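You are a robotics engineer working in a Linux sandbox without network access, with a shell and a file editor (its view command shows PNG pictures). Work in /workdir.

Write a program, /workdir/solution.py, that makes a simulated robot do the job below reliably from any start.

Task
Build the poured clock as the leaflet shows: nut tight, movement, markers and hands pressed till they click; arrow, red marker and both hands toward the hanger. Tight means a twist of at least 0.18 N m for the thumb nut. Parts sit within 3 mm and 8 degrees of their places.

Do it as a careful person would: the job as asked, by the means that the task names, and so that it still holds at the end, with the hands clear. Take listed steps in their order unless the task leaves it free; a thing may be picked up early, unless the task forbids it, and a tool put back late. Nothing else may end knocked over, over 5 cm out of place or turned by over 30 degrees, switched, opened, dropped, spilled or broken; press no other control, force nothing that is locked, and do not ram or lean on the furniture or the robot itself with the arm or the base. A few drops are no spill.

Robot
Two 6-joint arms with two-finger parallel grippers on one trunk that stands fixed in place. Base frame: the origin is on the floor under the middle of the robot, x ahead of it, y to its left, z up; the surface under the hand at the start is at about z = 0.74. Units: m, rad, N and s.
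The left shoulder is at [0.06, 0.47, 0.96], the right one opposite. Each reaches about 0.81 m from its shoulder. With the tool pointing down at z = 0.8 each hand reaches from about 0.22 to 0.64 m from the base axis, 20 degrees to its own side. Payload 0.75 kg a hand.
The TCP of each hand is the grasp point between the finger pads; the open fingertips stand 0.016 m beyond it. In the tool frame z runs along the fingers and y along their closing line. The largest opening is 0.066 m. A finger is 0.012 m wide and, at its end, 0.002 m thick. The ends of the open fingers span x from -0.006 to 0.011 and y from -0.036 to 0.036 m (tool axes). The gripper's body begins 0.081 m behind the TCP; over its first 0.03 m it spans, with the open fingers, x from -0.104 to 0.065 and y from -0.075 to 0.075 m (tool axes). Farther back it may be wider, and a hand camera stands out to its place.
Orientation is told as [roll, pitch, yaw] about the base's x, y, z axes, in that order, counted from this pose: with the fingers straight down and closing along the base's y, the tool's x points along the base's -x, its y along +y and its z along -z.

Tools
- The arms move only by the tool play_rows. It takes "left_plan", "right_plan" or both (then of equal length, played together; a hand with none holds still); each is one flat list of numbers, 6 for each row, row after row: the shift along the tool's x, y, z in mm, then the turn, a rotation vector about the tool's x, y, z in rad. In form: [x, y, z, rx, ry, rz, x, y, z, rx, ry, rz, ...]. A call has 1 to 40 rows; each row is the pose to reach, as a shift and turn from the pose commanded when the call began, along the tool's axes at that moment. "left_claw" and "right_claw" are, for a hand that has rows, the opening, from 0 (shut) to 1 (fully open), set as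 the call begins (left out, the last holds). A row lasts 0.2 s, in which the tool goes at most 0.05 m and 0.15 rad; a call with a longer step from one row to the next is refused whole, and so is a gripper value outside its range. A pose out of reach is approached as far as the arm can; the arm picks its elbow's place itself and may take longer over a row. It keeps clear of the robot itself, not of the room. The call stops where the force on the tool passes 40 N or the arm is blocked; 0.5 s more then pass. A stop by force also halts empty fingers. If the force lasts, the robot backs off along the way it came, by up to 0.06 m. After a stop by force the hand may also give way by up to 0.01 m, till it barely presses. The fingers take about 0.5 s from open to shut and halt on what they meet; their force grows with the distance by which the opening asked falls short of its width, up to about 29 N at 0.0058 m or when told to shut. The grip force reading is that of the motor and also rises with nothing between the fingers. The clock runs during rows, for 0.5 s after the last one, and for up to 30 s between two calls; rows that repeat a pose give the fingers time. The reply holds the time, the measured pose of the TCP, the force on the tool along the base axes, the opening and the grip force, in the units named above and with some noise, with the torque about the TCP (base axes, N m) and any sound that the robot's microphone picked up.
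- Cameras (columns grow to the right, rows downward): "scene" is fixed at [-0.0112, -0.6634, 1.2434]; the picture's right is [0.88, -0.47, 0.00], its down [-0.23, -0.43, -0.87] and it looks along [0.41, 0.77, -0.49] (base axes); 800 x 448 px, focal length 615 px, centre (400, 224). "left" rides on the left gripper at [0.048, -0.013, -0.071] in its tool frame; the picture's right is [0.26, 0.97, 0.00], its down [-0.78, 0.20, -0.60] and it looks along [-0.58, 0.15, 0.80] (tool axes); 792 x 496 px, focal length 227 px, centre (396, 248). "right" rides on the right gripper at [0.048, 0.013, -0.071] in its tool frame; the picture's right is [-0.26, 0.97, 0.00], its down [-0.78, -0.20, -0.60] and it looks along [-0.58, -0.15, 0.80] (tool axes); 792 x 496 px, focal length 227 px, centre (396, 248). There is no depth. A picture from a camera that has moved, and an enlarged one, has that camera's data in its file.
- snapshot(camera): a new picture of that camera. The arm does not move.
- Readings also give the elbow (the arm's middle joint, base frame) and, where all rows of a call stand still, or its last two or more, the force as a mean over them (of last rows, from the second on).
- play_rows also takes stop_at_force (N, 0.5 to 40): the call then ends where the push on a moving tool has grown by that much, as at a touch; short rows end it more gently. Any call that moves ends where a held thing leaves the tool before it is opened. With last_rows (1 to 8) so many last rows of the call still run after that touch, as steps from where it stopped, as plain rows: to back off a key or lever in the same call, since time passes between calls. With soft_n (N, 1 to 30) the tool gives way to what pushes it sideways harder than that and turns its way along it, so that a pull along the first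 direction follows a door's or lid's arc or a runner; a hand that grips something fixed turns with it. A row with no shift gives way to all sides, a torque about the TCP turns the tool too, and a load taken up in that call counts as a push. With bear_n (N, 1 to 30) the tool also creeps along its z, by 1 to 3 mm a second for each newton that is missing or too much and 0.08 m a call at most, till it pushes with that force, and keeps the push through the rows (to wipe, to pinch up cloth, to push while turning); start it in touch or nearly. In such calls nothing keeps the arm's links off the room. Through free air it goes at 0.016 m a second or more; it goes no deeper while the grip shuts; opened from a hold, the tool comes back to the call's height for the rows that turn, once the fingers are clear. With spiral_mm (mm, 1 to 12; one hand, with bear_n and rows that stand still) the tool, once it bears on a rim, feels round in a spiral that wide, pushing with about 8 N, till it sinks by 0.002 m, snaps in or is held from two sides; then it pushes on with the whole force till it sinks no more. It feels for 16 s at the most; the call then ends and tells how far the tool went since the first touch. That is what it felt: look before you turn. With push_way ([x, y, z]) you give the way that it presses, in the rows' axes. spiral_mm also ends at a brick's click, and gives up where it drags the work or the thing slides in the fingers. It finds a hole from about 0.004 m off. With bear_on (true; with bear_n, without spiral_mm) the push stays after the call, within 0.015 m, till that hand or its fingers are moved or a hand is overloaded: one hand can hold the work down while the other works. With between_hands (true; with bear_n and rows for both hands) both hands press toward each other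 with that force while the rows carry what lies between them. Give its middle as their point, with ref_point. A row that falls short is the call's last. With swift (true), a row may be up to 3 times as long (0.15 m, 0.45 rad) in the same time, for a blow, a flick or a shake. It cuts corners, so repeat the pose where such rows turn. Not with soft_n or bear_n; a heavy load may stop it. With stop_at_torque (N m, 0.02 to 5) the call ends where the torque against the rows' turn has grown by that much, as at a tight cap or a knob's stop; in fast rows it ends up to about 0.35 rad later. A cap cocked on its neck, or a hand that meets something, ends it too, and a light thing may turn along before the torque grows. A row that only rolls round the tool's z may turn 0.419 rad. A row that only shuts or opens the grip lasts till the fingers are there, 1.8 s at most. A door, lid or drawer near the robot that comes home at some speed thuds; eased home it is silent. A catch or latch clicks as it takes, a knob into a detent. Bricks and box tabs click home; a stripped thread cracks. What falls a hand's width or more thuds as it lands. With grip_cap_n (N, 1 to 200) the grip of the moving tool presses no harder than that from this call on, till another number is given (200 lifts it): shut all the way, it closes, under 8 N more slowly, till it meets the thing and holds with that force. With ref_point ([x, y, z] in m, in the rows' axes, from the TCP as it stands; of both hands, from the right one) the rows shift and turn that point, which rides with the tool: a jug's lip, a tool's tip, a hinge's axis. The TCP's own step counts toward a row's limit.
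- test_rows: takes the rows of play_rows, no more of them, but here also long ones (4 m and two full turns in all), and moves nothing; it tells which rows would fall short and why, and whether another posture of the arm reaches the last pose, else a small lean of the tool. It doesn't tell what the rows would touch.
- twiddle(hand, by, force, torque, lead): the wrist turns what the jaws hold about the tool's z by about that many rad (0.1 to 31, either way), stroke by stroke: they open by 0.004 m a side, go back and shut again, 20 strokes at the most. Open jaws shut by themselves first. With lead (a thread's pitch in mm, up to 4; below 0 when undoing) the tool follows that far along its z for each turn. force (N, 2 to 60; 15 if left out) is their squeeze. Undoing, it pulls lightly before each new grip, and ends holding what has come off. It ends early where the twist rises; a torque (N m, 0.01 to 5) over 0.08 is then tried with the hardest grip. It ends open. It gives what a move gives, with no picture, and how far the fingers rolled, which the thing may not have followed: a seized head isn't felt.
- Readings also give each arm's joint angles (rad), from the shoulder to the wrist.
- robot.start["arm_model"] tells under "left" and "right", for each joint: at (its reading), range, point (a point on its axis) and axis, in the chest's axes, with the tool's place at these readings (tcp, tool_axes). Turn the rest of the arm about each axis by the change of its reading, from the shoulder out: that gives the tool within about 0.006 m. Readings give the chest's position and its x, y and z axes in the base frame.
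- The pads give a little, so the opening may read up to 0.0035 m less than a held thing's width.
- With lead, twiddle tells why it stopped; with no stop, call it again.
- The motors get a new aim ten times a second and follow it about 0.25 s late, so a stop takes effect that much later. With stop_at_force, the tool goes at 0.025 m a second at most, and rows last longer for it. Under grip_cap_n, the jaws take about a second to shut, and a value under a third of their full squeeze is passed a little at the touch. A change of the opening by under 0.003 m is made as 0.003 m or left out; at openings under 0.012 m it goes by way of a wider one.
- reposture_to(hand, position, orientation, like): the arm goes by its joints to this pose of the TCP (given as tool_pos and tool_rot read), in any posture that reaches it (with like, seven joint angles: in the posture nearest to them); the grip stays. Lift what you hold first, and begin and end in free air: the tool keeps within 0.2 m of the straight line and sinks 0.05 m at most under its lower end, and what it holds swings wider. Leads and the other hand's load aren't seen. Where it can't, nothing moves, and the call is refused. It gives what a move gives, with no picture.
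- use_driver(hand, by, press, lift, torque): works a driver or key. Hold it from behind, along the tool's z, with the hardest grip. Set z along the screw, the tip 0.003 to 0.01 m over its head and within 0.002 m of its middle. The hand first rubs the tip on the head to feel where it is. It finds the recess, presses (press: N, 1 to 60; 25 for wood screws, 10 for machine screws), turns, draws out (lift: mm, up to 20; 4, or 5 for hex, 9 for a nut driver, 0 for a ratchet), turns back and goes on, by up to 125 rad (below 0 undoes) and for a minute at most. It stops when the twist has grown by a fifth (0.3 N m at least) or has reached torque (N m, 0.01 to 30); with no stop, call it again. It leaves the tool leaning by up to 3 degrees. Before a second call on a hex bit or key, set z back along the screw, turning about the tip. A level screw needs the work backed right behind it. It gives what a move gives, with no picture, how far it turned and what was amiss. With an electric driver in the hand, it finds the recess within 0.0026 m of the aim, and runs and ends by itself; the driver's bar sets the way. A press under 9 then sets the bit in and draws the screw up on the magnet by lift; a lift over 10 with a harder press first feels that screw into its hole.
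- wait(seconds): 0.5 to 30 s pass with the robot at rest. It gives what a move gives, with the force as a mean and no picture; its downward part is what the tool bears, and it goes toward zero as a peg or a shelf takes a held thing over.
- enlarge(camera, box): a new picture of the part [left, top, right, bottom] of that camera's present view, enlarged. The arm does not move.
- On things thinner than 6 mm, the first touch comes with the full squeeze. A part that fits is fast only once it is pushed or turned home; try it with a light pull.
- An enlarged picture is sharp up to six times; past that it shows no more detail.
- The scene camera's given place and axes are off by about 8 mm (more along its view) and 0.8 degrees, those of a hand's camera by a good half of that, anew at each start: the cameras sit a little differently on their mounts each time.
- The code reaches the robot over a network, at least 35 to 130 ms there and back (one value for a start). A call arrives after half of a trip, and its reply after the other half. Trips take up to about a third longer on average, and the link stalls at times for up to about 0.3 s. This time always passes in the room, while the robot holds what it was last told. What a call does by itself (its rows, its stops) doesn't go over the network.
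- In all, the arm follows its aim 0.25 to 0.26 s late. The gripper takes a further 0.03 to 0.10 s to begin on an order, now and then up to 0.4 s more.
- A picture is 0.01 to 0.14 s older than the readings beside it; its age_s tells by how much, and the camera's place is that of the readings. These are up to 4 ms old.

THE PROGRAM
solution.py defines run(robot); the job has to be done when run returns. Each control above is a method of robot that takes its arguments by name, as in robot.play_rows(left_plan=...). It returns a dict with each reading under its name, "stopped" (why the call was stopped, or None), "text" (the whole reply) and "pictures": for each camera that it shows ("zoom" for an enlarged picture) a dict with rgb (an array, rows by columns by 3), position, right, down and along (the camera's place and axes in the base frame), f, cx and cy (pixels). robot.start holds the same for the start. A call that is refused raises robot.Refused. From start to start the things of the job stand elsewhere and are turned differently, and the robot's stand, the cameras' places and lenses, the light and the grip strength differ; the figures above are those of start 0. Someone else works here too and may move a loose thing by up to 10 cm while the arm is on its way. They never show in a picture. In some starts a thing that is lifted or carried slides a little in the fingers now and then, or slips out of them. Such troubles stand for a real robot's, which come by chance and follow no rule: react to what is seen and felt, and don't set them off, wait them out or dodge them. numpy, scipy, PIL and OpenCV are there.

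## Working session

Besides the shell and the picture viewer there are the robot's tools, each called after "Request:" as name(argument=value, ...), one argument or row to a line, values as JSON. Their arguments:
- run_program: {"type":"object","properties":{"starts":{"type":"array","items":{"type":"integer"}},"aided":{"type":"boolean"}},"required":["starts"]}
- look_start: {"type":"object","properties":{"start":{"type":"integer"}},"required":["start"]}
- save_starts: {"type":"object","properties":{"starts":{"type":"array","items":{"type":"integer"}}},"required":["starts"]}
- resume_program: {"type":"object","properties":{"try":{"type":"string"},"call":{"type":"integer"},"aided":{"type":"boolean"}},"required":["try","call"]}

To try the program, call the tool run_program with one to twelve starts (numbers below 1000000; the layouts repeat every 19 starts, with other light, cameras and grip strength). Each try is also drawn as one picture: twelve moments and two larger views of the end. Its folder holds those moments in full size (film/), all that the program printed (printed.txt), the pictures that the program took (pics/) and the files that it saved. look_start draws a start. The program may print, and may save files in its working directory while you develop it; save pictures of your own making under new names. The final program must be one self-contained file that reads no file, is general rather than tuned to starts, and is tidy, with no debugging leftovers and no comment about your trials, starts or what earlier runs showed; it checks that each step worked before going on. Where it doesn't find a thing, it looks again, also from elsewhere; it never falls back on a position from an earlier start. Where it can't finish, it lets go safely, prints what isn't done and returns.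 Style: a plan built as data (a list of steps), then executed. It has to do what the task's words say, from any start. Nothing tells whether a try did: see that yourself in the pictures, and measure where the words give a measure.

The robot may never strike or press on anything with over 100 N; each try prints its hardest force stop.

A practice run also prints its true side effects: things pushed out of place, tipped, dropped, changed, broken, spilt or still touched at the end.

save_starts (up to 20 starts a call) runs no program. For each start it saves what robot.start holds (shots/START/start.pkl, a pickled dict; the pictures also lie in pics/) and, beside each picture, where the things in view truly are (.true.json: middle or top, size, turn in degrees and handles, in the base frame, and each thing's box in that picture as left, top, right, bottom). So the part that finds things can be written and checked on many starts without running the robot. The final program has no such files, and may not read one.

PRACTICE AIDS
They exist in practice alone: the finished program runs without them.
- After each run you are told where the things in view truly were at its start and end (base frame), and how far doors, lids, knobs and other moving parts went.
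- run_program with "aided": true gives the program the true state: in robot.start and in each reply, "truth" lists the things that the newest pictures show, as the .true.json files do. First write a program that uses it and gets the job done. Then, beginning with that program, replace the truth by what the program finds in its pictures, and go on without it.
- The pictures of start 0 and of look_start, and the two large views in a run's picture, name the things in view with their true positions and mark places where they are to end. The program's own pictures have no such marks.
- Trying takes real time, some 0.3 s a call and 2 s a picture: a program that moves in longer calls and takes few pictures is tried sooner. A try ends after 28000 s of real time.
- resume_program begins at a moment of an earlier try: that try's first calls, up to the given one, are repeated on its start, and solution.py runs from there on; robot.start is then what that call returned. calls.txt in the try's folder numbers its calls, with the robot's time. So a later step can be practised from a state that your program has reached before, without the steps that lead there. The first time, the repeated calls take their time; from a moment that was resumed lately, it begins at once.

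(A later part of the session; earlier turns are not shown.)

```bash
cd /workdir && cat src/a_geom.py src/c_view.py
```

```text
"""Builds the poured clock with two soft arms, guided by the cameras on the hands."""
import cv2
import numpy as np
from scipy.spatial.transform import Rotation

MM = 0.001
DEG = np.pi / 180
UP = np.array([0.0, 0.0, 1.0])
TOOL_DOWN = np.diag([-1.0, 1.0, -1.0])


class Trouble(Exception):
    """Something did not go as it should; the step may be tried again."""


# ---------------------------------------------------------------- geometry

def turn(vector):
    return cv2.Rodrigues(np.asarray(vector, float))[0]


def turn_z(angle):
    return turn([0.0, 0.0, angle])


def turn_of(matrix):
    return Rotation.from_matrix(matrix).as_rotvec()


def frame(rotation=np.eye(3), place=(0.0, 0.0, 0.0)):
    pose = np.eye(4)
    pose[:3, :3], pose[:3, 3] = rotation, place
    return pose


def inverse(pose):
    return frame(pose[:3, :3].T, -pose[:3, :3].T @ pose[:3, 3])


def apply(pose, points):
    return np.asarray(points) @ pose[:3, :3].T + pose[:3, 3]


def shifted(pose, shift):
    return frame(pose[:3, :3], pose[:3, 3] + shift)


def raised(pose, height):
    return shifted(pose, height * UP)


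def nudged(pose, step):
    """The pose after a shift and a turn about its own origin, both along the outer axes."""
    return frame(turn(step[3:]) @ pose[:3, :3], pose[:3, 3] + step[:3])


def gap(pose, goal):
    """The step that nudges pose into goal."""
    return np.r_[goal[:3, 3] - pose[:3, 3], turn_of(goal[:3, :3] @ pose[:3, :3].T)]


def heading(pose):
    return np.arctan2(pose[1, 0], pose[0, 0])


def tilt(pose):
    return np.arccos(np.clip(pose[2, 2], -1, 1))


def level(place, angle=0.0):
    return frame(turn_z(angle), place)


def levelled(pose, height):
    return level([pose[0, 3], pose[1, 3], height], heading(pose))


def wrap(angle):
    return (angle + np.pi) % (2 * np.pi) - np.pi


def bearing(vector):
    return np.arctan2(vector[1], vector[0])


def way(angle):
    return np.array([np.cos(angle), np.sin(angle), 0.0])


def length(vector):
    return np.linalg.norm(vector, axis=-1)


def cross_matrix(v):
    return np.array([[0, -v[2], v[1]], [v[2], 0, -v[0]], [-v[1], v[0], 0]])


def lever(offset):
    """Maps a shift and turn at one point to the shift and turn at a point offset from it."""
    matrix = np.eye(6)
    matrix[:3, 3:] = -cross_matrix(offset)
    return matrix


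def in_axes(rotation):
    return np.kron(np.eye(2), rotation)


# ---------------------------------------------------------------- pictures and outline fitting

TIP = 16 * MM
PAD_MIDDLE = 2.7 * MM
# Each finger as convex blocks. A row (a, b, c, d) means a * x + b * out + c * back <= d, with
# out counted outward from the pad's end and back counted from the fingertip, in mm.
FINGER_BLOCKS = [
    np.array([[1, 0, -0.204, 7.7], [-1, 0, -0.359, 2.2], [0, -1, 0.099, 0], [0, 1, -0.427, 1.6],
              [0, 0, -1, 0], [0, 0, 1, 66]]),
    np.array([[1, 0, 0, 33], [-1, 0, 0, 26], [0, -1, 0, -4.5], [0, 1, 0, 28],
              [1, 0, -0.85, -21], [0, 0, -1, -44], [0, 0, 1, 85]]),
]


def sample(image, pixels):
    pixels = np.asarray(pixels, np.float32)
    if pixels.ndim == 2:
        return sample(image, pixels[None])[0]
    return cv2.remap(image, pixels[..., 0], pixels[..., 1], cv2.INTER_LINEAR, borderMode=cv2.BORDER_REPLICATE)


def behind_fingers(eye, points, opening, margin):
    """Which points (tool frame) the fingers hide from the eye."""
    hidden = np.zeros(len(points), bool)
    for side in (1, -1):
        start, ends = (np.stack([p[..., 0], side * p[..., 1] - opening / 2, TIP - p[..., 2]], -1) / MM
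                       for p in (eye, points))
        for block in FINGER_BLOCKS:
            rate = (ends - start) @ block[:, :3].T
            room = block[:, 3] + margin / MM - block[:, :3] @ start
            meet = room / np.where(np.abs(rate) < 1e-9, 1e-9, rate)
            enter = np.where(rate < 0, meet, 0).max(1)
            leave = np.where(rate >= 0, meet, 1).min(1)
            hidden |= enter < np.minimum(leave, 1)
    return hidden


class View:
    """A picture from a hand's camera, with the arm's state when it was taken."""

    def __init__(self, picture, arm):
        self.arm, self.opening = arm, arm.opening
        self.joints = arm.chain.solve(picture_pose(picture) @ inverse(arm.nominal_mount), arm.joints)[0]
        self.rgb = np.ascontiguousarray(picture["rgb"])
        self.image = cv2.GaussianBlur(self.rgb.astype(np.float32), (0, 0), 0.7)
        self.focal = picture["f"]
        self.centre = np.array([picture["cx"], picture["cy"]]) - 0.5
        self.size = np.array(self.rgb.shape[1::-1])

    @property
    def tool(self):
        return self.arm.tool_at(self.joints)

    @property
    def pose(self):
        return self.tool @ self.arm.mount

    def softened(self, angle):
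        """The picture blurred for sampling at steps of the given angle."""
        blur = 0.4 * angle * self.focal
        return cv2.GaussianBlur(self.image, (0, 0), np.sqrt(blur ** 2 - 0.49)) if blur > 0.9 else self.image

    def pixels(self, points):
        """Where points given in the camera's frame fall in the picture."""
        return points[..., :2] / np.maximum(points[..., 2:], 1e-4) * self.focal + self.centre

    def project(self, points):
        return self.pixels(apply(inverse(self.pose), points))

    def rays(self, pixels):
        flat = (np.asarray(pixels, float) - self.centre) / self.focal
        return np.concatenate([flat, np.ones_like(flat[..., :1])], -1)

    def on_plane(self, pixels, height):
        pose = self.pose
        rays = self.rays(pixels) @ pose[:3, :3].T
        return pose[:3, 3] + rays * (height - pose[2, 3]) / np.minimum(rays[..., 2:], -1e-3)

    def shows(self, points, margin=0.7 * MM, border=4):
        """Which points (camera's frame) are in the picture and clear of the fingers."""
        pixels = self.pixels(points)
        inside = (points[:, 2] > 0.01) & ((pixels > border) & (pixels < self.size - 1 - border)).all(1)
        mount = self.arm.mount
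        return inside & ~behind_fingers(mount[:3, 3], apply(mount, points), self.opening, margin)

    def scan(self, pixels, normals, reach):
        """Colours along the normals, and the offsets (pixels) they belong to."""
        offsets = np.arange(-np.ceil(reach) - 2, np.ceil(reach) + 2.1, 0.5)
        return offsets, sample(self.image, pixels[:, None] + offsets[None, :, None] * normals[:, None])

    def edges(self, pixels, normals, reach, tones):
        """Offset and strength of the likeliest edge along each normal.

        A tone is a colour direction in which the inside exceeds the outside; zero means any change."""
        offsets, colours = self.scan(pixels, normals, reach)
        colours = np.log(colours + 25)
        change = colours[:, :-4] - colours[:, 4:]
        mean = change.mean(2, keepdims=True)
        free = np.sqrt(mean[..., 0] ** 2 + 2 * ((change - mean) ** 2).sum(2))
        strength = np.where(tones.any(1)[:, None], (change * tones[:, None]).sum(2), free)
        strength *= np.sqrt(np.exp(colours[:, 2:-2]).mean(2) / 150)
        offsets = offsets[2:-2]
        peak = (strength[:, 1:-1] >= strength[:, :-2]) & (strength[:, 1:-1] >= strength[:, 2:])
        merit = np.where(peak, np.sqrt(np.maximum(strength[:, 1:-1], 0)), 0)
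        best = (merit * np.exp(-0.5 * (offsets[1:-1] / reach) ** 2)).argmax(1) + 1
        rows = np.arange(len(best))
        before, at, after = (strength[rows, best + k] for k in (-1, 0, 1))
        fine = np.clip(0.25 * (before - after) / np.minimum(before - 2 * at + after, -1e-6), -0.25, 0.25)
        return offsets[best] + fine, np.where(peak[rows, best - 1], at, 0)


ANY = np.zeros(3)
LIGHT = np.ones(3) / 3
DARK = -LIGHT
WARM = np.array([0.7, 0.3, -1.0])
RED = np.array([1.0, -0.5, -0.5])
COOL = np.array([-1.0, 0.3, 0.7])


class Piece:
    """A convex piece of a thing. A solid one hides the pieces listed before it."""

    def __init__(self, corners, tone=ANY, solid=True, marks=40, keep=None):
        self.corners = np.array(corners, float) * MM
        self.tone, self.solid, self.marks, self.keep = tone, solid, marks, keep

    def outline(self, view, pose):
        """Marks on the outline (thing's frame), their outward normals and the outline itself (picture)."""
        pixels = view.pixels(apply(pose, self.corners))
        order = cv2.convexHull(pixels.astype(np.float32), clockwise=False, returnPoints=False).ravel()
        loop, corners = pixels[order], self.corners[order]
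        sides = np.roll(loop, -1, 0) - loop
        spans = np.maximum(length(sides), 1e-9)
        run = np.r_[0, np.cumsum(spans)]
        along = (np.arange(self.marks) + 0.5) / max(self.marks, 1) * run[-1]
        k = np.clip(np.searchsorted(run, along) - 1, 0, len(loop) - 1)
        share = ((along - run[k]) / spans[k])[:, None]
        points = corners[k] + share * (np.roll(corners, -1, 0) - corners)[k]
        return points, np.c_[sides[k, 1], -sides[k, 0]] / spans[k, None], loop


def outside_by(loop, pixels):
    """About how far the pixels lie outside a convex outline (negative inside)."""
    sides = np.roll(loop, -1, 0) - loop
    real = length(sides) > 1e-3
    normals = np.c_[sides[real, 1], -sides[real, 0]] / length(sides[real])[:, None]
    return ((pixels[:, None] - loop[real]) * normals).sum(2).max(1)


def marks_of(view, shape, pose, covers=()):
    """The visible marks of a shape whose pose in the camera's frame is given."""
    marks = []
    covers = [(loop, 2.0) for loop in covers]
    for piece in reversed(shape):
        points, normals, loop = piece.outline(view, pose)
        if len(points):
            seen = apply(pose, points)
            keep = view.shows(seen)
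            if piece.keep:
                keep &= piece.keep(points / MM, inverse(pose)[:3, 3] / MM)
            for cover, margin in covers:
                keep &= outside_by(cover, view.pixels(seen)) > margin
            marks.append((points[keep], normals[keep], np.tile(piece.tone, (keep.sum(), 1))))
        if piece.solid:
            covers.append((loop, 1.0))
    return [np.vstack(column) for column in zip(*marks)]


def loops_of(view, shape, pose):
    """The outlines of a thing's solid pieces, for use as covers."""
    return [piece.outline(view, pose)[2] for piece in shape if piece.solid]


def pixel_rates(view, pose, points):
    """How the points' pixels change with a nudge of the pose (camera's frame)."""
    seen = apply(pose, points)
    x, y, z = seen.T
    rates = view.focal / z[:, None, None] * np.stack([np.c_[z / z, 0 * z, -x / z], np.c_[0 * z, z / z, -y / z]], 1)
    return np.concatenate([rates, np.cross((seen - pose[:3, 3])[:, None], rates)], 2)


def belief(spread, axes=np.eye(3)):
    """Information matrix for standard deviations (mm, then degrees) along the given axes."""
    turned = in_axes(axes)
    return turned @ np.diag(1 / (np.array(spread) * np.repeat([MM, DEG], 3)) ** 2) @ turned.T


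class Sighting:
    """A thing as found in a view: its pose in the camera's frame, how sure and how well it fits."""

    def __init__(self, view, local, information, quality, count):
        self.view, self.local, self.information = view, local, information
        self.quality, self.count = quality, count

    @property
    def pose(self):
        return self.view.pose @ self.local

    @property
    def in_hand(self):
        return self.view.arm.mount @ self.local


def fit_outline(view, shape, start, expected, prior, slack, covers=()):
    """Moves a shape (camera's frame) till its outline lies on the picture's edges."""
    pose, data = start, np.zeros((6, 6))
    reach = max(slack * view.focal / max(start[2, 3], 0.03), 2.0)
    least = max(1.5, 0.25 * MM * view.focal / max(start[2, 3], 0.03))
    for last_round in range(-8, 1):
        points, normals, tones = marks_of(view, shape, pose, covers)
        if len(points) < 8:
            return Sighting(view, pose, data, 0.0, 0)
        pixels = view.pixels(apply(pose, points))
        offsets, strength = view.edges(pixels, normals, reach, tones)
        found = pixels + offsets[:, None] * normals
        trust = np.clip((strength - 0.02) / 0.1, 0, 1)
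        for _ in range(3):
            miss = ((found - view.pixels(apply(pose, points))) * normals).sum(1)
            rates = (pixel_rates(view, pose, points) * normals[:, :, None]).sum(1)
            weight = trust / (1 + (miss / (0.4 * reach)) ** 2) ** 2 / (0.5 * reach) ** 2
            data = rates.T @ (rates * weight[:, None])
            pose = nudged(pose, np.linalg.solve(data + prior, rates.T @ (weight * miss) + prior @ gap(pose, expected)))
        if reach <= least and last_round > -5:
            break
        reach = max(reach * 0.6, least)
    good = (np.abs(miss) < 0.6 * least) & (strength > 0.04)
    return Sighting(view, pose, data, good.mean(), int(good.sum()))


def fit_points(view, points, pixels, start, prior, blur):
    """The pose that puts the points on the pixels, its information matrix and which points agree."""
    pose = start
    for spread in blur * np.array([20, 10, 5, 2.5, 1.5, 1, 1]):
        miss = pixels - view.pixels(apply(pose, points))
        rates = pixel_rates(view, pose, points).reshape(-1, 6)
        weight = np.repeat(1 / (1 + (length(miss) / (2 * spread)) ** 2) ** 2 / blur ** 2, 2)
        data = rates.T @ (rates * weight[:, None])
        pose = nudged(pose, np.linalg.solve(data + prior, rates.T @ (weight * miss.ravel()) + prior @ gap(pose, start)))
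    return pose, data, length(miss) < 3 * blur


def fit_placed(view, shape, guess, spread, slack, covers=()):
    """Fits a thing whose place in the room is roughly known; spread is along the room's axes."""
    camera = view.pose
    local = inverse(camera) @ guess
    return fit_outline(view, shape, local, local, belief(spread, camera[:3, :3].T), slack, covers)


def finger_marks(opening, eye):
    """Points on the fingers' outlines (tool frame), their edges' directions, and points inside."""
    marks = []
    for side in (1, -1):
        near, far, outer = (np.array([x * MM, side * (opening / 2 + out * MM), TIP])
                            for x, out in ((7.7, 0), (-2.2, 0), (7.7, 1.6)))
        lines = [(outer, 0.03 * np.array([0.204, side * 0.427, -1]), 14), (near, outer - near, 2)]
        if side * (eye[1] - near[1]) > 0.099 * (TIP - eye[2]):
            lines.append((near, 0.03 * np.array([0.204, side * 0.099, -1]), 14))
        else:
            lines += [(near, far - near, 8), (far, 0.03 * np.array([-0.359, side * 0.099, -1]), 14)]
        for start, span, count in lines:
            for share in (np.arange(count) + 0.7) / (count + 0.4):
                marks.append((start + share * span, span, (0.002, side * (opening / 2 + 0.005), 0)))
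    return [np.array(column) for column in zip(*marks)]


def find_mount(view, nominal):
    """The camera's true pose on the gripper, from the outlines of the open fingers."""
    points, spans, inner = finger_marks(view.opening, nominal[:3, 3])

    def in_picture(pose):
        pixels = view.pixels(apply(pose, points))
        along = view.pixels(apply(pose, points + 0.01 * spans)) - pixels
        normals = np.c_[along[:, 1], -along[:, 0]] / length(along)[:, None]
        return pixels, normals * np.sign(((pixels - view.pixels(apply(pose, inner))) * normals).sum(1))[:, None]

    def contrast(pose):
        pixels, normals = in_picture(pose)
        return (sample(shade, pixels + 4 * normals) - sample(shade, pixels - 4 * normals)).sum()

    shade = cv2.GaussianBlur(np.clip(view.image.max(2), 70, 130), (0, 0), 1.5)
    expected = inverse(nominal)
    pose = max((inverse(shifted(nominal, shift)) for shift in np.mgrid[-14:15:2, -14:15:2, -16:17:4].reshape(3, -1).T * MM),
               key=contrast)
    prior = belief([4, 4, 4, 0.3, 0.3, 0.3])
    for reach in (6, 4, 3, 2, 2):
        pixels, normals = in_picture(pose)
        offsets, strength = view.edges(pixels, normals, reach, np.tile(DARK, (len(pixels), 1)))
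        found = pixels + offsets[:, None] * normals
        for _ in range(4):
            miss = ((found - view.pixels(apply(pose, points))) * normals).sum(1)
            rates = (pixel_rates(view, pose, points) * normals[:, :, None]).sum(1)
            weight = (strength > 0.15) / (1 + (miss / (0.25 * reach)) ** 2) ** 2 / (0.2 * reach) ** 2
            pose = nudged(pose, np.linalg.solve(rates.T @ (rates * weight[:, None]) + prior,
                                                rates.T @ (weight * miss) + prior @ gap(pose, expected)))
    return inverse(pose), ((np.abs(miss) < 0.6) & (strength > 0.15)).mean()
```

```bash
cd /workdir && cat src/d1_dial.py src/d2_things.py
```

```text
# ---------------------------------------------------------------- searching a plane

class Plan:
    """A view redrawn as seen from straight above, on a square patch of a level plane."""

    def __init__(self, view, centre, half, step):
        ticks = np.arange(-half, half + step / 2, step)
        self.step = step
        self.points = centre + np.stack([*np.meshgrid(ticks, ticks), np.zeros((len(ticks),) * 2)], -1)
        seen = apply(inverse(view.pose), self.points)
        self.valid = view.shows(seen.reshape(-1, 3), margin=1.5 * MM).reshape(seen.shape[:2])
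        self.colours = np.log(sample(view.softened(step / length(seen[len(ticks) // 2, len(ticks) // 2])), view.pixels(seen)) + 12)

    def mean(self, values, inner, outer):
        """Mean of the values over a ring round each point, and the share of that ring that is seen."""
        size = int(outer / self.step) + 1
        radii = np.hypot(*np.mgrid[-size:size + 1, -size:size + 1]) * self.step
        kernel = ((radii >= inner) & (radii <= outer)).astype(np.float32)
        total, share = (cv2.filter2D(layer.astype(np.float32), -1, kernel / kernel.sum(), borderType=cv2.BORDER_CONSTANT)
                        for layer in (values * self.valid, self.valid))
        return total / np.maximum(share, 1e-3), share

    def discs(self, values, radius, least, seen_share=0.5, around=1.35):
        """Centres of discs in which the values exceed those around, the clearest first."""
        inside, share = self.mean(values, 0, 0.9 * radius)
        outside, rim_share = self.mean(values, 1.05 * radius, around * radius)
        score = np.where((share > seen_share) & (rim_share > 0.6 * seen_share), (inside - outside) * np.minimum(1, 0.7 + share / 2), 0)
        width = 2 * int(radius / self.step) + 1
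        peaks = (score > least) & (score >= cv2.dilate(score, np.ones((width, width), np.uint8)))
        return self.points[peaks][np.argsort(-score[peaks])]


def colours_at(view, pose, points):
    """Logarithmic colours at points (mm) of a thing whose pose in the camera's frame is given, and which are seen."""
    seen = apply(pose, np.asarray(points) * MM)
    return np.log(sample(view.image, view.pixels(seen)) + 12), view.shows(seen)


def best_heading(view, pose, spots, tone, count=180):
    """Turns a thing about its axis to where its spots show the tone most; also tells how clearly."""
    angles = np.arange(count) * 2 * np.pi / count
    colours, shown = colours_at(view, pose, np.vstack([spots @ turn_z(a).T for a in angles]))
    values, shown = (colours @ tone).reshape(count, -1), shown.reshape(count, -1)
    if not shown.any():
        return pose, 0.0
    scores = np.where(shown, values - np.median(values[shown]), 0).mean(1)
    scores = (scores + np.roll(scores, 1) + np.roll(scores, -1)) / 3
    return pose @ frame(turn_z(angles[scores.argmax()])), scores.max()


def ring(radius, height, count=36, at=(0.0, 0.0)):
    angles = np.arange(count) * 2 * np.pi / count
    return np.c_[at[0] + radius * np.cos(angles), at[1] + radius * np.sin(angles), np.full(count, float(height))]


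def drum(radius, low, high, count=36, at=(0.0, 0.0)):
    return np.vstack([ring(radius, low, count, at), ring(radius, high, count, at)])


def block(xs, ys, zs):
    return np.array([[x, y, z] for x in xs for y in ys for z in zs], float)


def facing(points, eye):
    return points[:, :2] @ eye[:2] > (points[:, :2] ** 2).sum(1)


# ---------------------------------------------------------------- the dial
# Every thing's frame has z up and x toward the hanger, the arrow, the twelve or the hand's tip.

DIAL_RADIUS = 100 * MM
PIN_CIRCLE = 78 * MM
PIN_HEIGHT = 6.5 * MM
PINS = [PIN_CIRCLE * way(-hour * 30 * DEG) for hour in range(12)]
DIAL_ROUND = [Piece(drum(100, -6, 0, 120), COOL, False, 160), Piece(ring(11, 0), LIGHT, False, 30)]
DIAL = DIAL_ROUND + [piece for pin in np.array(PINS) / MM for piece in (
    Piece(ring(5, 0, 24, pin), ANY, False, 20),
    Piece(np.vstack([drum(2, 0, 5, 12, pin), ring(1.1, 6.5, 12, pin)]), ANY, True, 8))]


def dial_places(view, centre, half):
    plan = Plan(view, centre, half, 3 * MM)
    teal = (plan.colours @ COOL > 0.38).astype(np.uint8)
    return plan.discs(cv2.morphologyEx(teal, cv2.MORPH_CLOSE, np.ones((3, 3), np.uint8)), DIAL_RADIUS, 0.4, 0.3)


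def fit_dial(view, place):
    """The bare dial by its outline, its pins and its red disc, or None."""
    seen = fit_placed(view, DIAL_ROUND[:1], level(place), [20, 20, 15, 3, 3, 1], 22 * MM)
    seen = fit_placed(view, DIAL_ROUND, seen.pose, [5, 5, 5, 4, 4, 1], 4 * MM)
    local, redness = best_heading(view, seen.local, ring(3.6, 0, 12, PINS[0] / MM), RED, 360)
    seen = fit_placed(view, DIAL, view.pose @ local, [3, 3, 3, 2, 2, 2], 1.5 * MM)
    return seen if redness > 0.5 and seen.quality > 0.6 and seen.count > 230 else None


class Pattern:
    """The dial's poured pattern, taken from one picture; it gives the dial's exact pose in others."""

    STEP = 0.5 * MM
    SIZE = 440
    PATCH = 10

    def __init__(self, sighting):
        self.grid = self.points(np.stack(np.meshgrid(*[np.arange(self.SIZE)] * 2), -1))
        self.sift = cv2.SIFT_create(1500)
        shade = self.flatten(sighting.view, sighting.local)
        self.keys, self.looks = self.features(shade)
        self.detail = self.details(shade)
        spots = np.mgrid[20:self.SIZE - 20:11, 20:self.SIZE - 20:11].reshape(2, -1).T
        points = self.points(spots)
        keep = (length(points) < DIAL_RADIUS - 6 * MM) & (length(points[:, None] - PINS).min(1) > 9 * MM)
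        keep &= sighting.view.shows(apply(sighting.local, points), margin=3 * MM)
        self.spots = np.array([s for s in spots[keep] if self.patch(self.detail, s, self.PATCH).std() > 3])

    def points(self, spots):
        flat = (np.asarray(spots, float) - (self.SIZE - 1) / 2) * self.STEP
        return np.concatenate([flat, np.zeros_like(flat[..., :1])], -1)

    def flatten(self, view, pose):
        image = view.softened(self.STEP / max(pose[2, 3], 0.1)) @ np.float32([0.6, 0.4, 0])
        return sample(image, view.pixels(apply(pose, self.grid)))

    def features(self, shade):
        keys, looks = self.sift.detectAndCompute(shade.astype(np.uint8), (length(self.grid) < DIAL_RADIUS - 3 * MM).astype(np.uint8))
        return np.array([key.pt for key in keys]), looks

    @staticmethod
    def details(shade):
        return cv2.GaussianBlur(shade, (0, 0), 1.0) - cv2.GaussianBlur(shade, (0, 0), 5)

    @staticmethod
    def patch(image, spot, half):
        return image[spot[1] - half:spot[1] + half + 1, spot[0] - half:spot[0] + half + 1]

    def rough_pose(self, view, pose, prior):
        keys, looks = self.features(self.flatten(view, pose))
        pairs = cv2.BFMatcher().knnMatch(self.looks, looks, k=2) if len(keys) > 5 else []
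        pairs = [best for best, second in pairs if best.distance < 0.8 * second.distance]
        if len(pairs) < 6:
            return pose
        own, other = self.keys[[m.queryIdx for m in pairs]], keys[[m.trainIdx for m in pairs]]
        motion, agree = cv2.estimateAffinePartial2D(own, other, ransacReprojThreshold=5.0)
        if motion is None or agree.sum() < 6 or abs(np.log(length(motion[:, 0]))) > 0.3:
            return pose
        middle = self.points(motion @ [(self.SIZE - 1) / 2, (self.SIZE - 1) / 2, 1])
        moved, agree = pose @ level(middle, bearing(motion[:, 0])), agree.ravel() > 0
        pixels = view.pixels(apply(pose, self.points(other[agree])))
        return fit_points(view, self.points(own[agree]), pixels, moved, prior, 2.0)[0]

    def matches(self, view, pose, reach):
        detail, own, other = self.details(self.flatten(view, pose)), [], []
        for spot in self.spots[view.shows(apply(pose, self.points(self.spots)), margin=2.5 * MM, border=8)]:
            fit = cv2.matchTemplate(self.patch(detail, spot, self.PATCH + reach), self.patch(self.detail, spot, self.PATCH), cv2.TM_CCOEFF_NORMED)
            _, best, _, (x, y) = cv2.minMaxLoc(fit)
            if best > 0.8 and 0 < min(x, y) and max(x, y) < 2 * reach:
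                near = fit[y - 1:y + 2, x - 1:x + 2]
                mixed = (near[0, 0] + near[2, 2] - near[0, 2] - near[2, 0]) / 4
                bend = np.array([[near[1] @ [1, -2, 1], mixed], [mixed, near[:, 1] @ [1, -2, 1]]])
                if np.linalg.eigvalsh(bend).max() < -0.025:
                    own.append(spot)
                    other.append(spot + [x - reach, y - reach] - np.linalg.solve(bend, [near[1, 2] - near[1, 0], near[2, 1] - near[0, 1]]) / 2)
        return np.reshape(own, (-1, 2)), np.reshape(other, (-1, 2))

    def find(self, view, guess, spread=(20, 20, 8, 3, 3, 20)):
        """The dial near a guessed pose in the room, or None."""
        camera = view.pose
        prior = belief(spread, camera[:3, :3].T)
        pose = self.rough_pose(view, inverse(camera) @ guess, prior)
        for reach in (8, 3):
            own, other = self.matches(view, pose, reach)
            if len(own) < 8:
                return None
            pixels = view.pixels(apply(pose, self.points(other)))
            blur = max(0.3, 0.08 * MM * view.focal / np.median(apply(pose, self.points(own))[:, 2]))
            pose, information, good = fit_points(view, self.points(own), pixels, pose, prior, blur)
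        return Sighting(view, pose, information, good.mean(), int(good.sum())) if good.sum() >= 8 and good.mean() > 0.5 else None

# ---------------------------------------------------------------- the other things

TABLE = 0.740
TRAY = 0.744
STAND_FACE = 0.796
CASE_FLOOR = 8 * MM
CASE_RIM = 26 * MM
FACE = 32 * MM


def rounded_box(middle, half, height, radius):
    ball = np.vstack([ring(radius * np.cos(a), radius * np.sin(a), 12) for a in np.linspace(-np.pi / 2, np.pi / 2, 5)])
    corners = block((middle - half + radius, middle + half - radius), (radius - half, half - radius), (radius, height - radius))
    return (corners[:, None] + ball).reshape(-1, 3)


def off_notch(points, eye):
    return np.abs(np.arctan2(points[:, 1], points[:, 0])) > 0.16


def marker_shape(radius, tone):
    dome = np.vstack([ring(radius * np.cos(a), 9 + 1.5 * np.sin(a)) for a in (0, 0.4, 0.8, 1.2)])
    if tone is LIGHT:
        return [Piece(drum(radius, 0, 9), ANY, marks=48), Piece(dome, LIGHT, marks=48)]
    return [Piece(np.vstack([ring(radius, 0), dome]), tone, marks=60), Piece(ring(radius, 9), LIGHT, False, 30, facing)]


def blade(root, shoulder, widest, tip):
    return Piece([[x, side * y, 1.5] for x, y in ((0, root), (shoulder, widest), (tip, 0)) for side in (1, -1)], LIGHT, marks=70)


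CASE_ROUND = [Piece(drum(75, 0, 26, 72), WARM, False, 100, off_notch), Piece(ring(66, 26, 72), DARK, False, 70, off_notch)]
HANGER = [Piece(block((70, 122), (-11, 11), (3,)), WARM, False, 60, lambda points, eye: points[:, 0] > 84)]
CRADLE = [Piece(block((-36.4, 26.4), (side * 28.6, side * 31.4), (14.7,)), LIGHT, False, 40) for side in (1, -1)] + [
    Piece(block((end * 28.6 - 5, end * 31.4 - 5), (side * 14.2, side * 28), (14.7,)), LIGHT, False, 16,
          lambda points, eye: np.abs(points[:, 1]) < 27) for side in (1, -1) for end in (1, -1)]
CASE_OUTSIDE = HANGER + [Piece(drum(74.5, 0, 26, 72), marks=0)] + CASE_ROUND
CASE = CASE_OUTSIDE + CRADLE
SPINDLE = [Piece(drum(3.7, 18, 31.5, 16), WARM, marks=24), Piece(drum(3.4, 31.5, 38.5, 16), WARM, marks=20),
           Piece(drum(2.65, 38.5, 47.6, 16), ANY, marks=24),
           Piece(np.vstack([drum(1.75, 47.6, 52.1, 16), ring(0.9, 53.6, 16)]), ANY, marks=16)]
MOVEMENT = [Piece(rounded_box(-5, 28, 18, 2.5), DARK, marks=100),
            Piece([[11.6, 7.4, 18], [11.6, -7.4, 18], [21.8, 0, 18]], RED, False, 36)] + SPINDLE


def case_places(view, centre, half):
    plan = Plan(view, centre + 0.02 * UP, half, 3 * MM)
    return [place - 0.02 * UP for place in plan.discs(np.clip(plan.colours @ WARM, 0.1, 0.65), 75 * MM, 0.12, 0.4)]


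def fit_case(view, place):
    seen = fit_placed(view, CASE_ROUND[:1], level(place), [15, 15, 4, 1, 1, 1], 15 * MM)
    seen = fit_placed(view, CASE_ROUND, seen.pose, [5, 5, 4, 1, 1, 1], 4 * MM)
    local, warmth = best_heading(view, seen.local, block((96, 106, 116), (-8, -4, 0, 4, 8), (3,)), WARM)
    seen = fit_placed(view, CASE, view.pose @ local, [3, 3, 3, 1, 1, 3], 2.5 * MM)
    return seen if warmth > 0.25 and seen.quality > 0.5 and seen.count > 100 else None


def movement_places(view, centre, half):
    plan = Plan(view, centre + 0.014 * UP, half, 2 * MM)
    return [place - 0.014 * UP for place in plan.discs(plan.colours @ DARK, 29 * MM, 0.3, 0.6, 1.6)]


def fit_movement(view, place):
    spots = np.mgrid[-36:37:1.5, -36:37:1.5, 18:19].reshape(3, -1).T
    colours, shown = colours_at(view, inverse(view.pose) @ level(place), spots)
    red = shown & (colours @ RED > 0.6) & (colours[:, 1] - colours[:, 2] < 0.4)
    if red.sum() < 5:
        return None
    arrow = np.median(spots[red], 0) * [MM, MM, 0]
    fits = []
    for angle in bearing(arrow) + np.array([0, -0.4, 0.4]):
        guess = level(place + arrow - 15 * MM * way(angle), angle)
        seen = fit_placed(view, MOVEMENT[:2], guess, [5, 5, 4, 1, 1, 20], 8 * MM)
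        fits.append(fit_placed(view, MOVEMENT, seen.pose, [3, 3, 3, 1, 1, 5], 1.5 * MM))
    seen = max(fits, key=lambda fit: fit.quality)
    return seen if seen.quality > 0.55 and seen.count > 70 else None


class Kind:
    """A kind of small part: its shape, its size (mm) and the tone by which it stands out."""

    def __init__(self, name, shape, radius, height, tone, least, looks_right, pointed=False):
        self.name, self.shape, self.radius, self.height = name, shape, radius * MM, height * MM
        self.tone, self.least, self.looks_right, self.pointed = tone, least, looks_right, pointed

    def places(self, plan):
        return plan.discs(plan.colours @ self.tone, self.radius, self.least, 0.7, 1.8)

    def colour_fits(self, sighting):
        colours, shown = colours_at(sighting.view, sighting.local, ring(0.7 * self.radius / MM, self.height / MM, 16))
        return shown.sum() > 3 and self.looks_right(np.median(colours[shown], 0))

    def fit(self, view, guess, slack):
        """The part standing near a guessed pose, or None."""
        seen = fit_placed(view, self.shape[self.pointed:], guess, [slack / MM, slack / MM, 3, 1, 1, 10], slack)
        pose = seen.pose
        if self.pointed:
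            spots = block(np.arange(14, 38, 3), (-2, 0, 2), (1.5,))
            pose = view.pose @ best_heading(view, seen.local, spots, LIGHT)[0]
        seen = fit_placed(view, self.shape, pose, [2, 2, 2, 0.7, 0.7, 6], 1.2 * MM)
        return seen if seen.quality > 0.6 and seen.count > 25 and self.colour_fits(seen) else None


def is_white(colour):
    return abs(colour @ WARM) < 0.3 and colour @ LIGHT > 4.9


def is_brass(colour):
    return colour[1] - colour[2] > 0.4 and colour[0] - colour[1] < 0.5


def is_red(colour):
    return colour[0] - colour[1] > 0.5


def is_black(colour):
    return abs(colour @ WARM) < 0.3 and colour @ LIGHT < 4.6


WASHER = Kind("rubber washer", [Piece(drum(14, 0, 4), DARK, marks=72)], 14, 4, DARK, 0.3, is_black)
NUT = Kind("thumb nut", [Piece(drum(12.8, 0, 9), WARM, marks=72), Piece(ring(4.3, 9), DARK, False, 24)], 13, 9, WARM, 0.3, is_brass)
RED_MARKER = Kind("red marker", marker_shape(8.5, RED), 8.5, 9, RED, 0.35, is_red)
BRASS_MARKER = Kind("brass marker", marker_shape(8.5, WARM), 8.5, 9, WARM, 0.3, is_brass)
WHITE_MARKER = Kind("white marker", marker_shape(6.5, LIGHT), 6.5, 9, LIGHT, 0.06, is_white)
HOUR_HAND = Kind("hour hand", [blade(3.5, 34.3, 5.5, 47.7), Piece(drum(9, 0, 8.5), ANY, marks=48),
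                               Piece(ring(9, 8.5), LIGHT, marks=48), Piece(ring(2.8, 8.5), DARK, False, 16)],
                 9, 8.5, LIGHT, 0.06, is_white, True)
MINUTE_HAND = Kind("minute hand", [blade(4, 49.5, 4, 68.7), Piece(drum(7, 0, 8.7), ANY, marks=48),
                                   Piece(np.vstack([ring(7, 8.7), ring(5.6, 10.2)]), WARM, marks=48)],
                   7, 9, WARM, 0.25, is_brass, True)
KINDS = [WASHER, NUT, RED_MARKER, BRASS_MARKER, HOUR_HAND, MINUTE_HAND, WHITE_MARKER]


def parts_in(view, kinds, centre, half):
    """The small parts that stand round a centre on the table, as (kind, sighting) pairs."""
    plan = Plan(view, centre + 11 * MM * UP, half, 1.25 * MM)
    found = []
    for kind in kinds:
        for top in kind.places(plan)[:25]:
            seen = kind.fit(view, level(top - kind.height * UP), 4 * MM)
            if seen:
                found.append((kind, seen))
    kept = []
    for kind, seen in sorted(found, key=lambda pair: -pair[1].quality):
        if all(length((seen.pose - other.pose)[:2, 3]) > 11 * MM for _, other in kept):
            kept.append((kind, seen))
    return kept
```

```bash
cd /workdir && cat src/e_arm.py
```

```text
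# ---------------------------------------------------------------- the arms

MOVING = [0, 1, 3, 4, 5, 6]


class Chain:
    """The kinematics that the robot states for one arm."""

    def __init__(self, model, chest):
        self.zero = np.array(model["at"])[MOVING]
        self.limits = np.array(model["range"])[MOVING]
        self.points = apply(chest, np.array(model["point"])[MOVING])
        axes = np.array(model["axis"])[MOVING] @ chest[:3, :3].T
        self.axes = axes / length(axes)[:, None]
        self.end = chest @ frame(Rotation.from_matrix(np.array(model["tool_axes"]).T).as_matrix(), model["tcp"])

    def forward(self, joints):
        """The tool's pose and its rates of change with the joints."""
        pose, axes, points = np.eye(4), [], []
        for axis, point, angle in zip(self.axes, self.points, joints - self.zero):
            axes.append(pose[:3, :3] @ axis)
            points.append(pose[:3, :3] @ point + pose[:3, 3])
            rotation = turn(axis * angle)
            pose = pose @ frame(rotation, point - rotation @ point)
        pose = pose @ self.end
        return pose, np.hstack([np.cross(axes, pose[:3, 3] - np.array(points)), axes]).T

    def solve(self, goal, joints):
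        """Joint angles near the given ones that bring the tool to goal, and whether they do."""
        joints = joints.copy()
        for _ in range(40):
            pose, rates = self.forward(joints)
            miss = gap(pose, goal)
            if np.abs(miss).max() < 1e-5:
                return joints, True
            step = np.linalg.solve(rates.T @ rates + 1e-5 * np.eye(6), rates.T @ miss)
            joints += step * min(1.0, 0.4 / np.abs(step).max())
            joints[2] = max(joints[2], 0.05)
        return joints, False


def read_pose(reply, side):
    rotation = Rotation.from_euler("xyz", reply[side + "_tool_rot"]).as_matrix() @ TOOL_DOWN
    return frame(rotation, reply[side + "_tool_pos"])


def picture_pose(picture):
    axes = np.array([picture["right"], picture["down"], picture["along"]]).T
    return frame(Rotation.from_matrix(axes).as_matrix(), picture["position"])


class Arm:
    """One arm: its self-calibration, its friction model and its moves, all in true room coordinates."""

    FULL_OPENING = 0.066
    STIFFNESS = np.array([43, 265, 227, 10.4, 37, 10.4])
    # Spread of the unknowns: joint offsets, shift of the arm, play between flange and fingers.
    ERROR_SPREAD = np.array([0.02] * 3 + [0.07] * 3 + [0.008] * 3 + [0.0007] * 3 + [0.005] * 3)

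    def __init__(self, robot, side, link):
        start = robot.start
        self.side, self.link = side, link
        self.chain = Chain(start["arm_model"][side], frame(np.array(start["chest axes"]).T, start["chest position"]))
        self.shoulder = self.chain.points[1]
        self.errors = np.zeros(15)
        self.sightings = []
        self.take_reading(start)
        self.mount = inverse(read_pose(start, side)) @ picture_pose(start["pictures"][side])
        self.nominal_mount = self.mount
        self.focal = start["pictures"][side]["f"]
        self.picture_size = np.array(start["pictures"][side]["rgb"].shape[1::-1])
        self.command = None
        self.bias = np.array([0, -20, -8, 0, 0, 0]) * 0.001
        self.band = np.array([5, 13, 9, 3.5, 2.5, 5]) * 0.001
        self.drift = np.zeros(6)

    def take_reading(self, reply):
        self.joints = self.chain.solve(read_pose(reply, self.side), np.array(reply[self.side + "_joint angles"])[MOVING])[0]
        self.opening = reply[self.side + "_width"]
        self.force = np.array(reply[self.side + "_force"])

    # ----- true kinematics

    def tool_at(self, joints):
        pose = self.chain.forward(joints + self.errors[:6])[0]
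        return shifted(pose, self.errors[6:9]) @ nudged(np.eye(4), self.errors[9:])

    @property
    def tool(self):
        return self.tool_at(self.joints)

    def joints_for(self, tool, near):
        flange = shifted(tool @ inverse(nudged(np.eye(4), self.errors[9:])), -self.errors[6:9])
        joints, solved = self.chain.solve(flange, near + self.errors[:6])
        return joints - self.errors[:6], solved

    def posture(self, tool):
        """Joint angles for a tool pose with the elbow up, or None if it is out of comfortable reach."""
        wrist = tool[:3, 3] - 0.2 * tool[:3, 2] - self.shoulder
        if not 0.17 < length(wrist) < 0.592:
            return None
        hand = np.sign(self.chain.axes[0, 2])
        swing = bearing(self.chain.points[4] - self.shoulder)
        seed = np.array([self.chain.zero[0] + hand * wrap(bearing(wrist) - swing), 0.4, 1.5, 0.0, 1.2, 0.0])
        seed[5] = gap(self.tool_at(seed), tool)[3:] @ self.chain.forward(seed)[1][3:, 5]
        joints, solved = self.joints_for(tool, seed)
        joints[5] = wrap(joints[5])
        inside = (joints > self.chain.limits[:, 0] + 0.15).all() and (joints < self.chain.limits[:, 1] - 0.15).all()
        return joints if solved and inside and joints[4] > 0.2 else None

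    def learn(self, sighting, height, name):
        """Refines the calibration with a level thing at a known height; one name means one place."""
        self.sightings.append((name, height, sighting.view.joints, sighting.local, sighting.information))
        places = {label: levelled(self.tool_at(joints) @ self.mount @ local, z) for label, z, joints, local, _ in self.sightings}
        names, places = list(places), list(places.values())
        for _ in range(4):
            size = 15 + 3 * len(names)
            normal = np.diag(np.r_[self.ERROR_SPREAD ** -2.0, np.ones(size - 15)])
            pull = np.r_[-self.errors / self.ERROR_SPREAD ** 2, np.zeros(size - 15)]
            for label, _, joints, local, information in self.sightings:
                k = names.index(label)
                flange, joint_rates = self.chain.forward(joints + self.errors[:6])
                tool = self.tool_at(joints)
                camera = tool @ self.mount
                pose = camera @ local
                from_tool = lever(pose[:3, 3] - tool[:3, 3])
                rates = np.zeros((6, size))
                rates[:, :15] = np.hstack([from_tool @ joint_rates, np.eye(6)[:, :3], from_tool @ in_axes(flange[:3, :3])])
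                rates[[0, 1, 5], 15 + 3 * k + np.arange(3)] = -1
                axes = in_axes(camera[:3, :3])
                doubt = (axes @ np.linalg.inv(information + belief([50] * 6)) @ axes.T
                         + from_tool @ np.linalg.inv(belief([0.4, 0.4, 0.4, 0.15, 0.15, 0.15])) @ from_tool.T)
                miss = gap(pose, places[k])
                weight = np.linalg.inv(doubt)
                if len(self.sightings) > 5:
                    weight /= np.sqrt(1 + miss @ weight @ miss / 20)
                normal += rates.T @ weight @ rates
                pull += rates.T @ weight @ miss
            step = np.linalg.solve(normal, pull)
            self.errors = self.errors + step[:15]
            places = [nudged(p, np.array([x, y, 0, 0, 0, a])) for p, (x, y, a) in zip(places, step[15:].reshape(-1, 3))]

    # ----- pictures

    def look(self, at=None, radius=None):
        """A picture; given a point and a radius, one enlarged around them."""
        if at is not None:
            seen = apply(inverse(self.tool @ self.mount), at)
            half = max(radius * self.focal * length(seen) / max(seen[2], 0.02) ** 2, self.picture_size[1] / 12)
            half = half * self.picture_size / self.picture_size[1]
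            if seen[2] > 0.02 and half[0] < 0.42 * self.picture_size[0]:
                middle = np.clip(seen[:2] / seen[2] * self.focal + self.picture_size / 2, half, self.picture_size - half)
                box = [int(round(v)) for v in (*(middle - half), *(middle + half))]
                return View(self.link("enlarge", camera=self.side, box=box)["pictures"]["zoom"], self)
        return View(self.link("snapshot", camera=self.side)["pictures"][self.side], self)

    # ----- moves

    def anchor(self):
        """Gives the arm an absolute command, so that the commanded pose is known again."""
        pose = self.chain.forward(self.joints + self.bias)[0]
        self.link("reposture_to", hand=self.side, position=pose[:3, 3].tolist(),
                  orientation=Rotation.from_matrix(pose[:3, :3] @ TOOL_DOWN).as_euler("xyz").tolist())
        self.command, self.drift = pose, np.zeros(6)

    def play(self, commands, opening=None, **options):
        """Plays commanded poses as rows; after a stop the commanded pose is no longer known."""
        for first in range(0, len(commands), 40):
            rows, start = [], self.command
            for pose in commands[first:first + 40]:
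                step = in_axes(start[:3, :3].T) @ gap(start, pose)
                rows += [*(step[:3] / MM), *step[3:]]
            arguments = {self.side + "_plan": [float(v) for v in rows], **options}
            if opening is not None:
                arguments[self.side + "_claw"] = float(np.clip(opening / self.FULL_OPENING, 0, 1))
            reply = self.link("play_rows", **arguments)
            self.command = pose
            if reply["stopped"]:
                self.command = None
                break
        return reply

    def commands_for(self, path):
        """Commanded poses that drag the joints along a path in spite of gravity and friction."""
        commands, at, before = [], self.joints.copy(), self.command
        aim = self.chain.solve(self.command, self.joints)[0]
        for joints in path:
            moves = np.abs(joints - at) > 0.0008
            same_way = moves & (np.sign(joints - at) == self.drift) & (np.abs(joints - at) < 0.012)
            self.drift = np.where(moves, np.sign(joints - at), self.drift)
            aim = np.where(same_way, aim + joints - at, np.where(moves, joints + self.bias + self.drift * self.band, aim))
            at = np.where(moves, joints, at)
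            pose = self.chain.forward(aim)[0]
            step = gap(before, pose)
            count = int(max(length(step[:3]) / 0.049, length(step[3:]) / 0.148)) + 1
            commands += [nudged(before, step * (k + 1) / count) for k in range(count)]
            before = pose
        return commands, aim

    def path_through(self, goals, pace):
        """Joint angles, one set per row, along straight lines through the goals."""
        path, pose, joints = [], self.tool, self.joints
        for goal in goals:
            step = gap(pose, goal)
            end = self.posture(goal)
            roll = 0.0
            if end is not None and length(step[3:]) > 1.0:
                roll = end[5] - joints[5]
                roll *= np.sign(self.chain.forward(joints)[1][3:, 5] @ pose[:3, 2])
                step = gap(pose, goal @ frame(turn_z(-roll)))
            count = int(max(length(step[:3]) / pace, (length(step[3:]) + abs(roll)) / 0.125)) + 1
            for share in np.arange(1, count + 1) / count:
                joints, solved = self.joints_for(nudged(pose, step * share) @ frame(turn_z(roll * share)), joints)
                if not solved:
                    raise Trouble(f"the {self.side} arm does not reach that far")
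                path.append(joints)
            pose = goal
        return path

    def move(self, *goals, pace=0.04, opening=None, free=True, **options):
        """Moves the tool along straight lines; pace is the longest step of a row."""
        if self.command is None:
            self.anchor()
        before = self.joints
        path = self.path_through(goals, pace)
        commands, aim = self.commands_for(path)
        if pace > 0.02 and len(path) > 2:
            commands.append(commands[-1])
        reply = self.play(commands, opening, **options)
        if reply["stopped"]:
            raise Trouble(reply["stopped"])
        if free:
            moved = (self.joints - before) * self.drift > 0.003 if len(path) < 3 else np.abs(path[-1] - path[-3]) > 0.004
            surprise = np.where(moved, np.clip(aim - self.joints - self.bias - self.drift * self.band, -0.015, 0.015), 0)
            self.bias += 0.55 * surprise
            self.band = np.maximum(self.band + 0.06 * surprise * self.drift, 0.001)
        return reply

    def settle(self, goal, tolerance=0.8 * MM, tries=4, point=(0.0, 0.0, TIP)):
        """Corrects the pose till a point of the tool is where the goal wants it."""
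        for _ in range(tries):
            if length(apply(self.tool, point) - apply(goal, point)) < tolerance and length(gap(self.tool, goal)[3:]) < 1.2 * DEG:
                return
            self.move(goal, pace=0.015)

    def lean(self, pose, force, point):
        """The commanded pose that makes a point of the tool push with a force while it stays at a pose."""
        joints = self.joints_for(pose, self.joints)[0]
        rates = (lever(pose[:3, :3] @ point) @ self.chain.forward(joints + self.errors[:6])[1])[:3]
        bend = rates.T @ force / self.STIFFNESS
        return self.chain.forward(joints + self.bias + bend + self.band * np.tanh(bend / 0.004))[0]

    def grip(self, opening, rows=1, **options):
        if self.command is None:
            self.anchor()
        return self.play([self.command] * rows, opening, **options)
```

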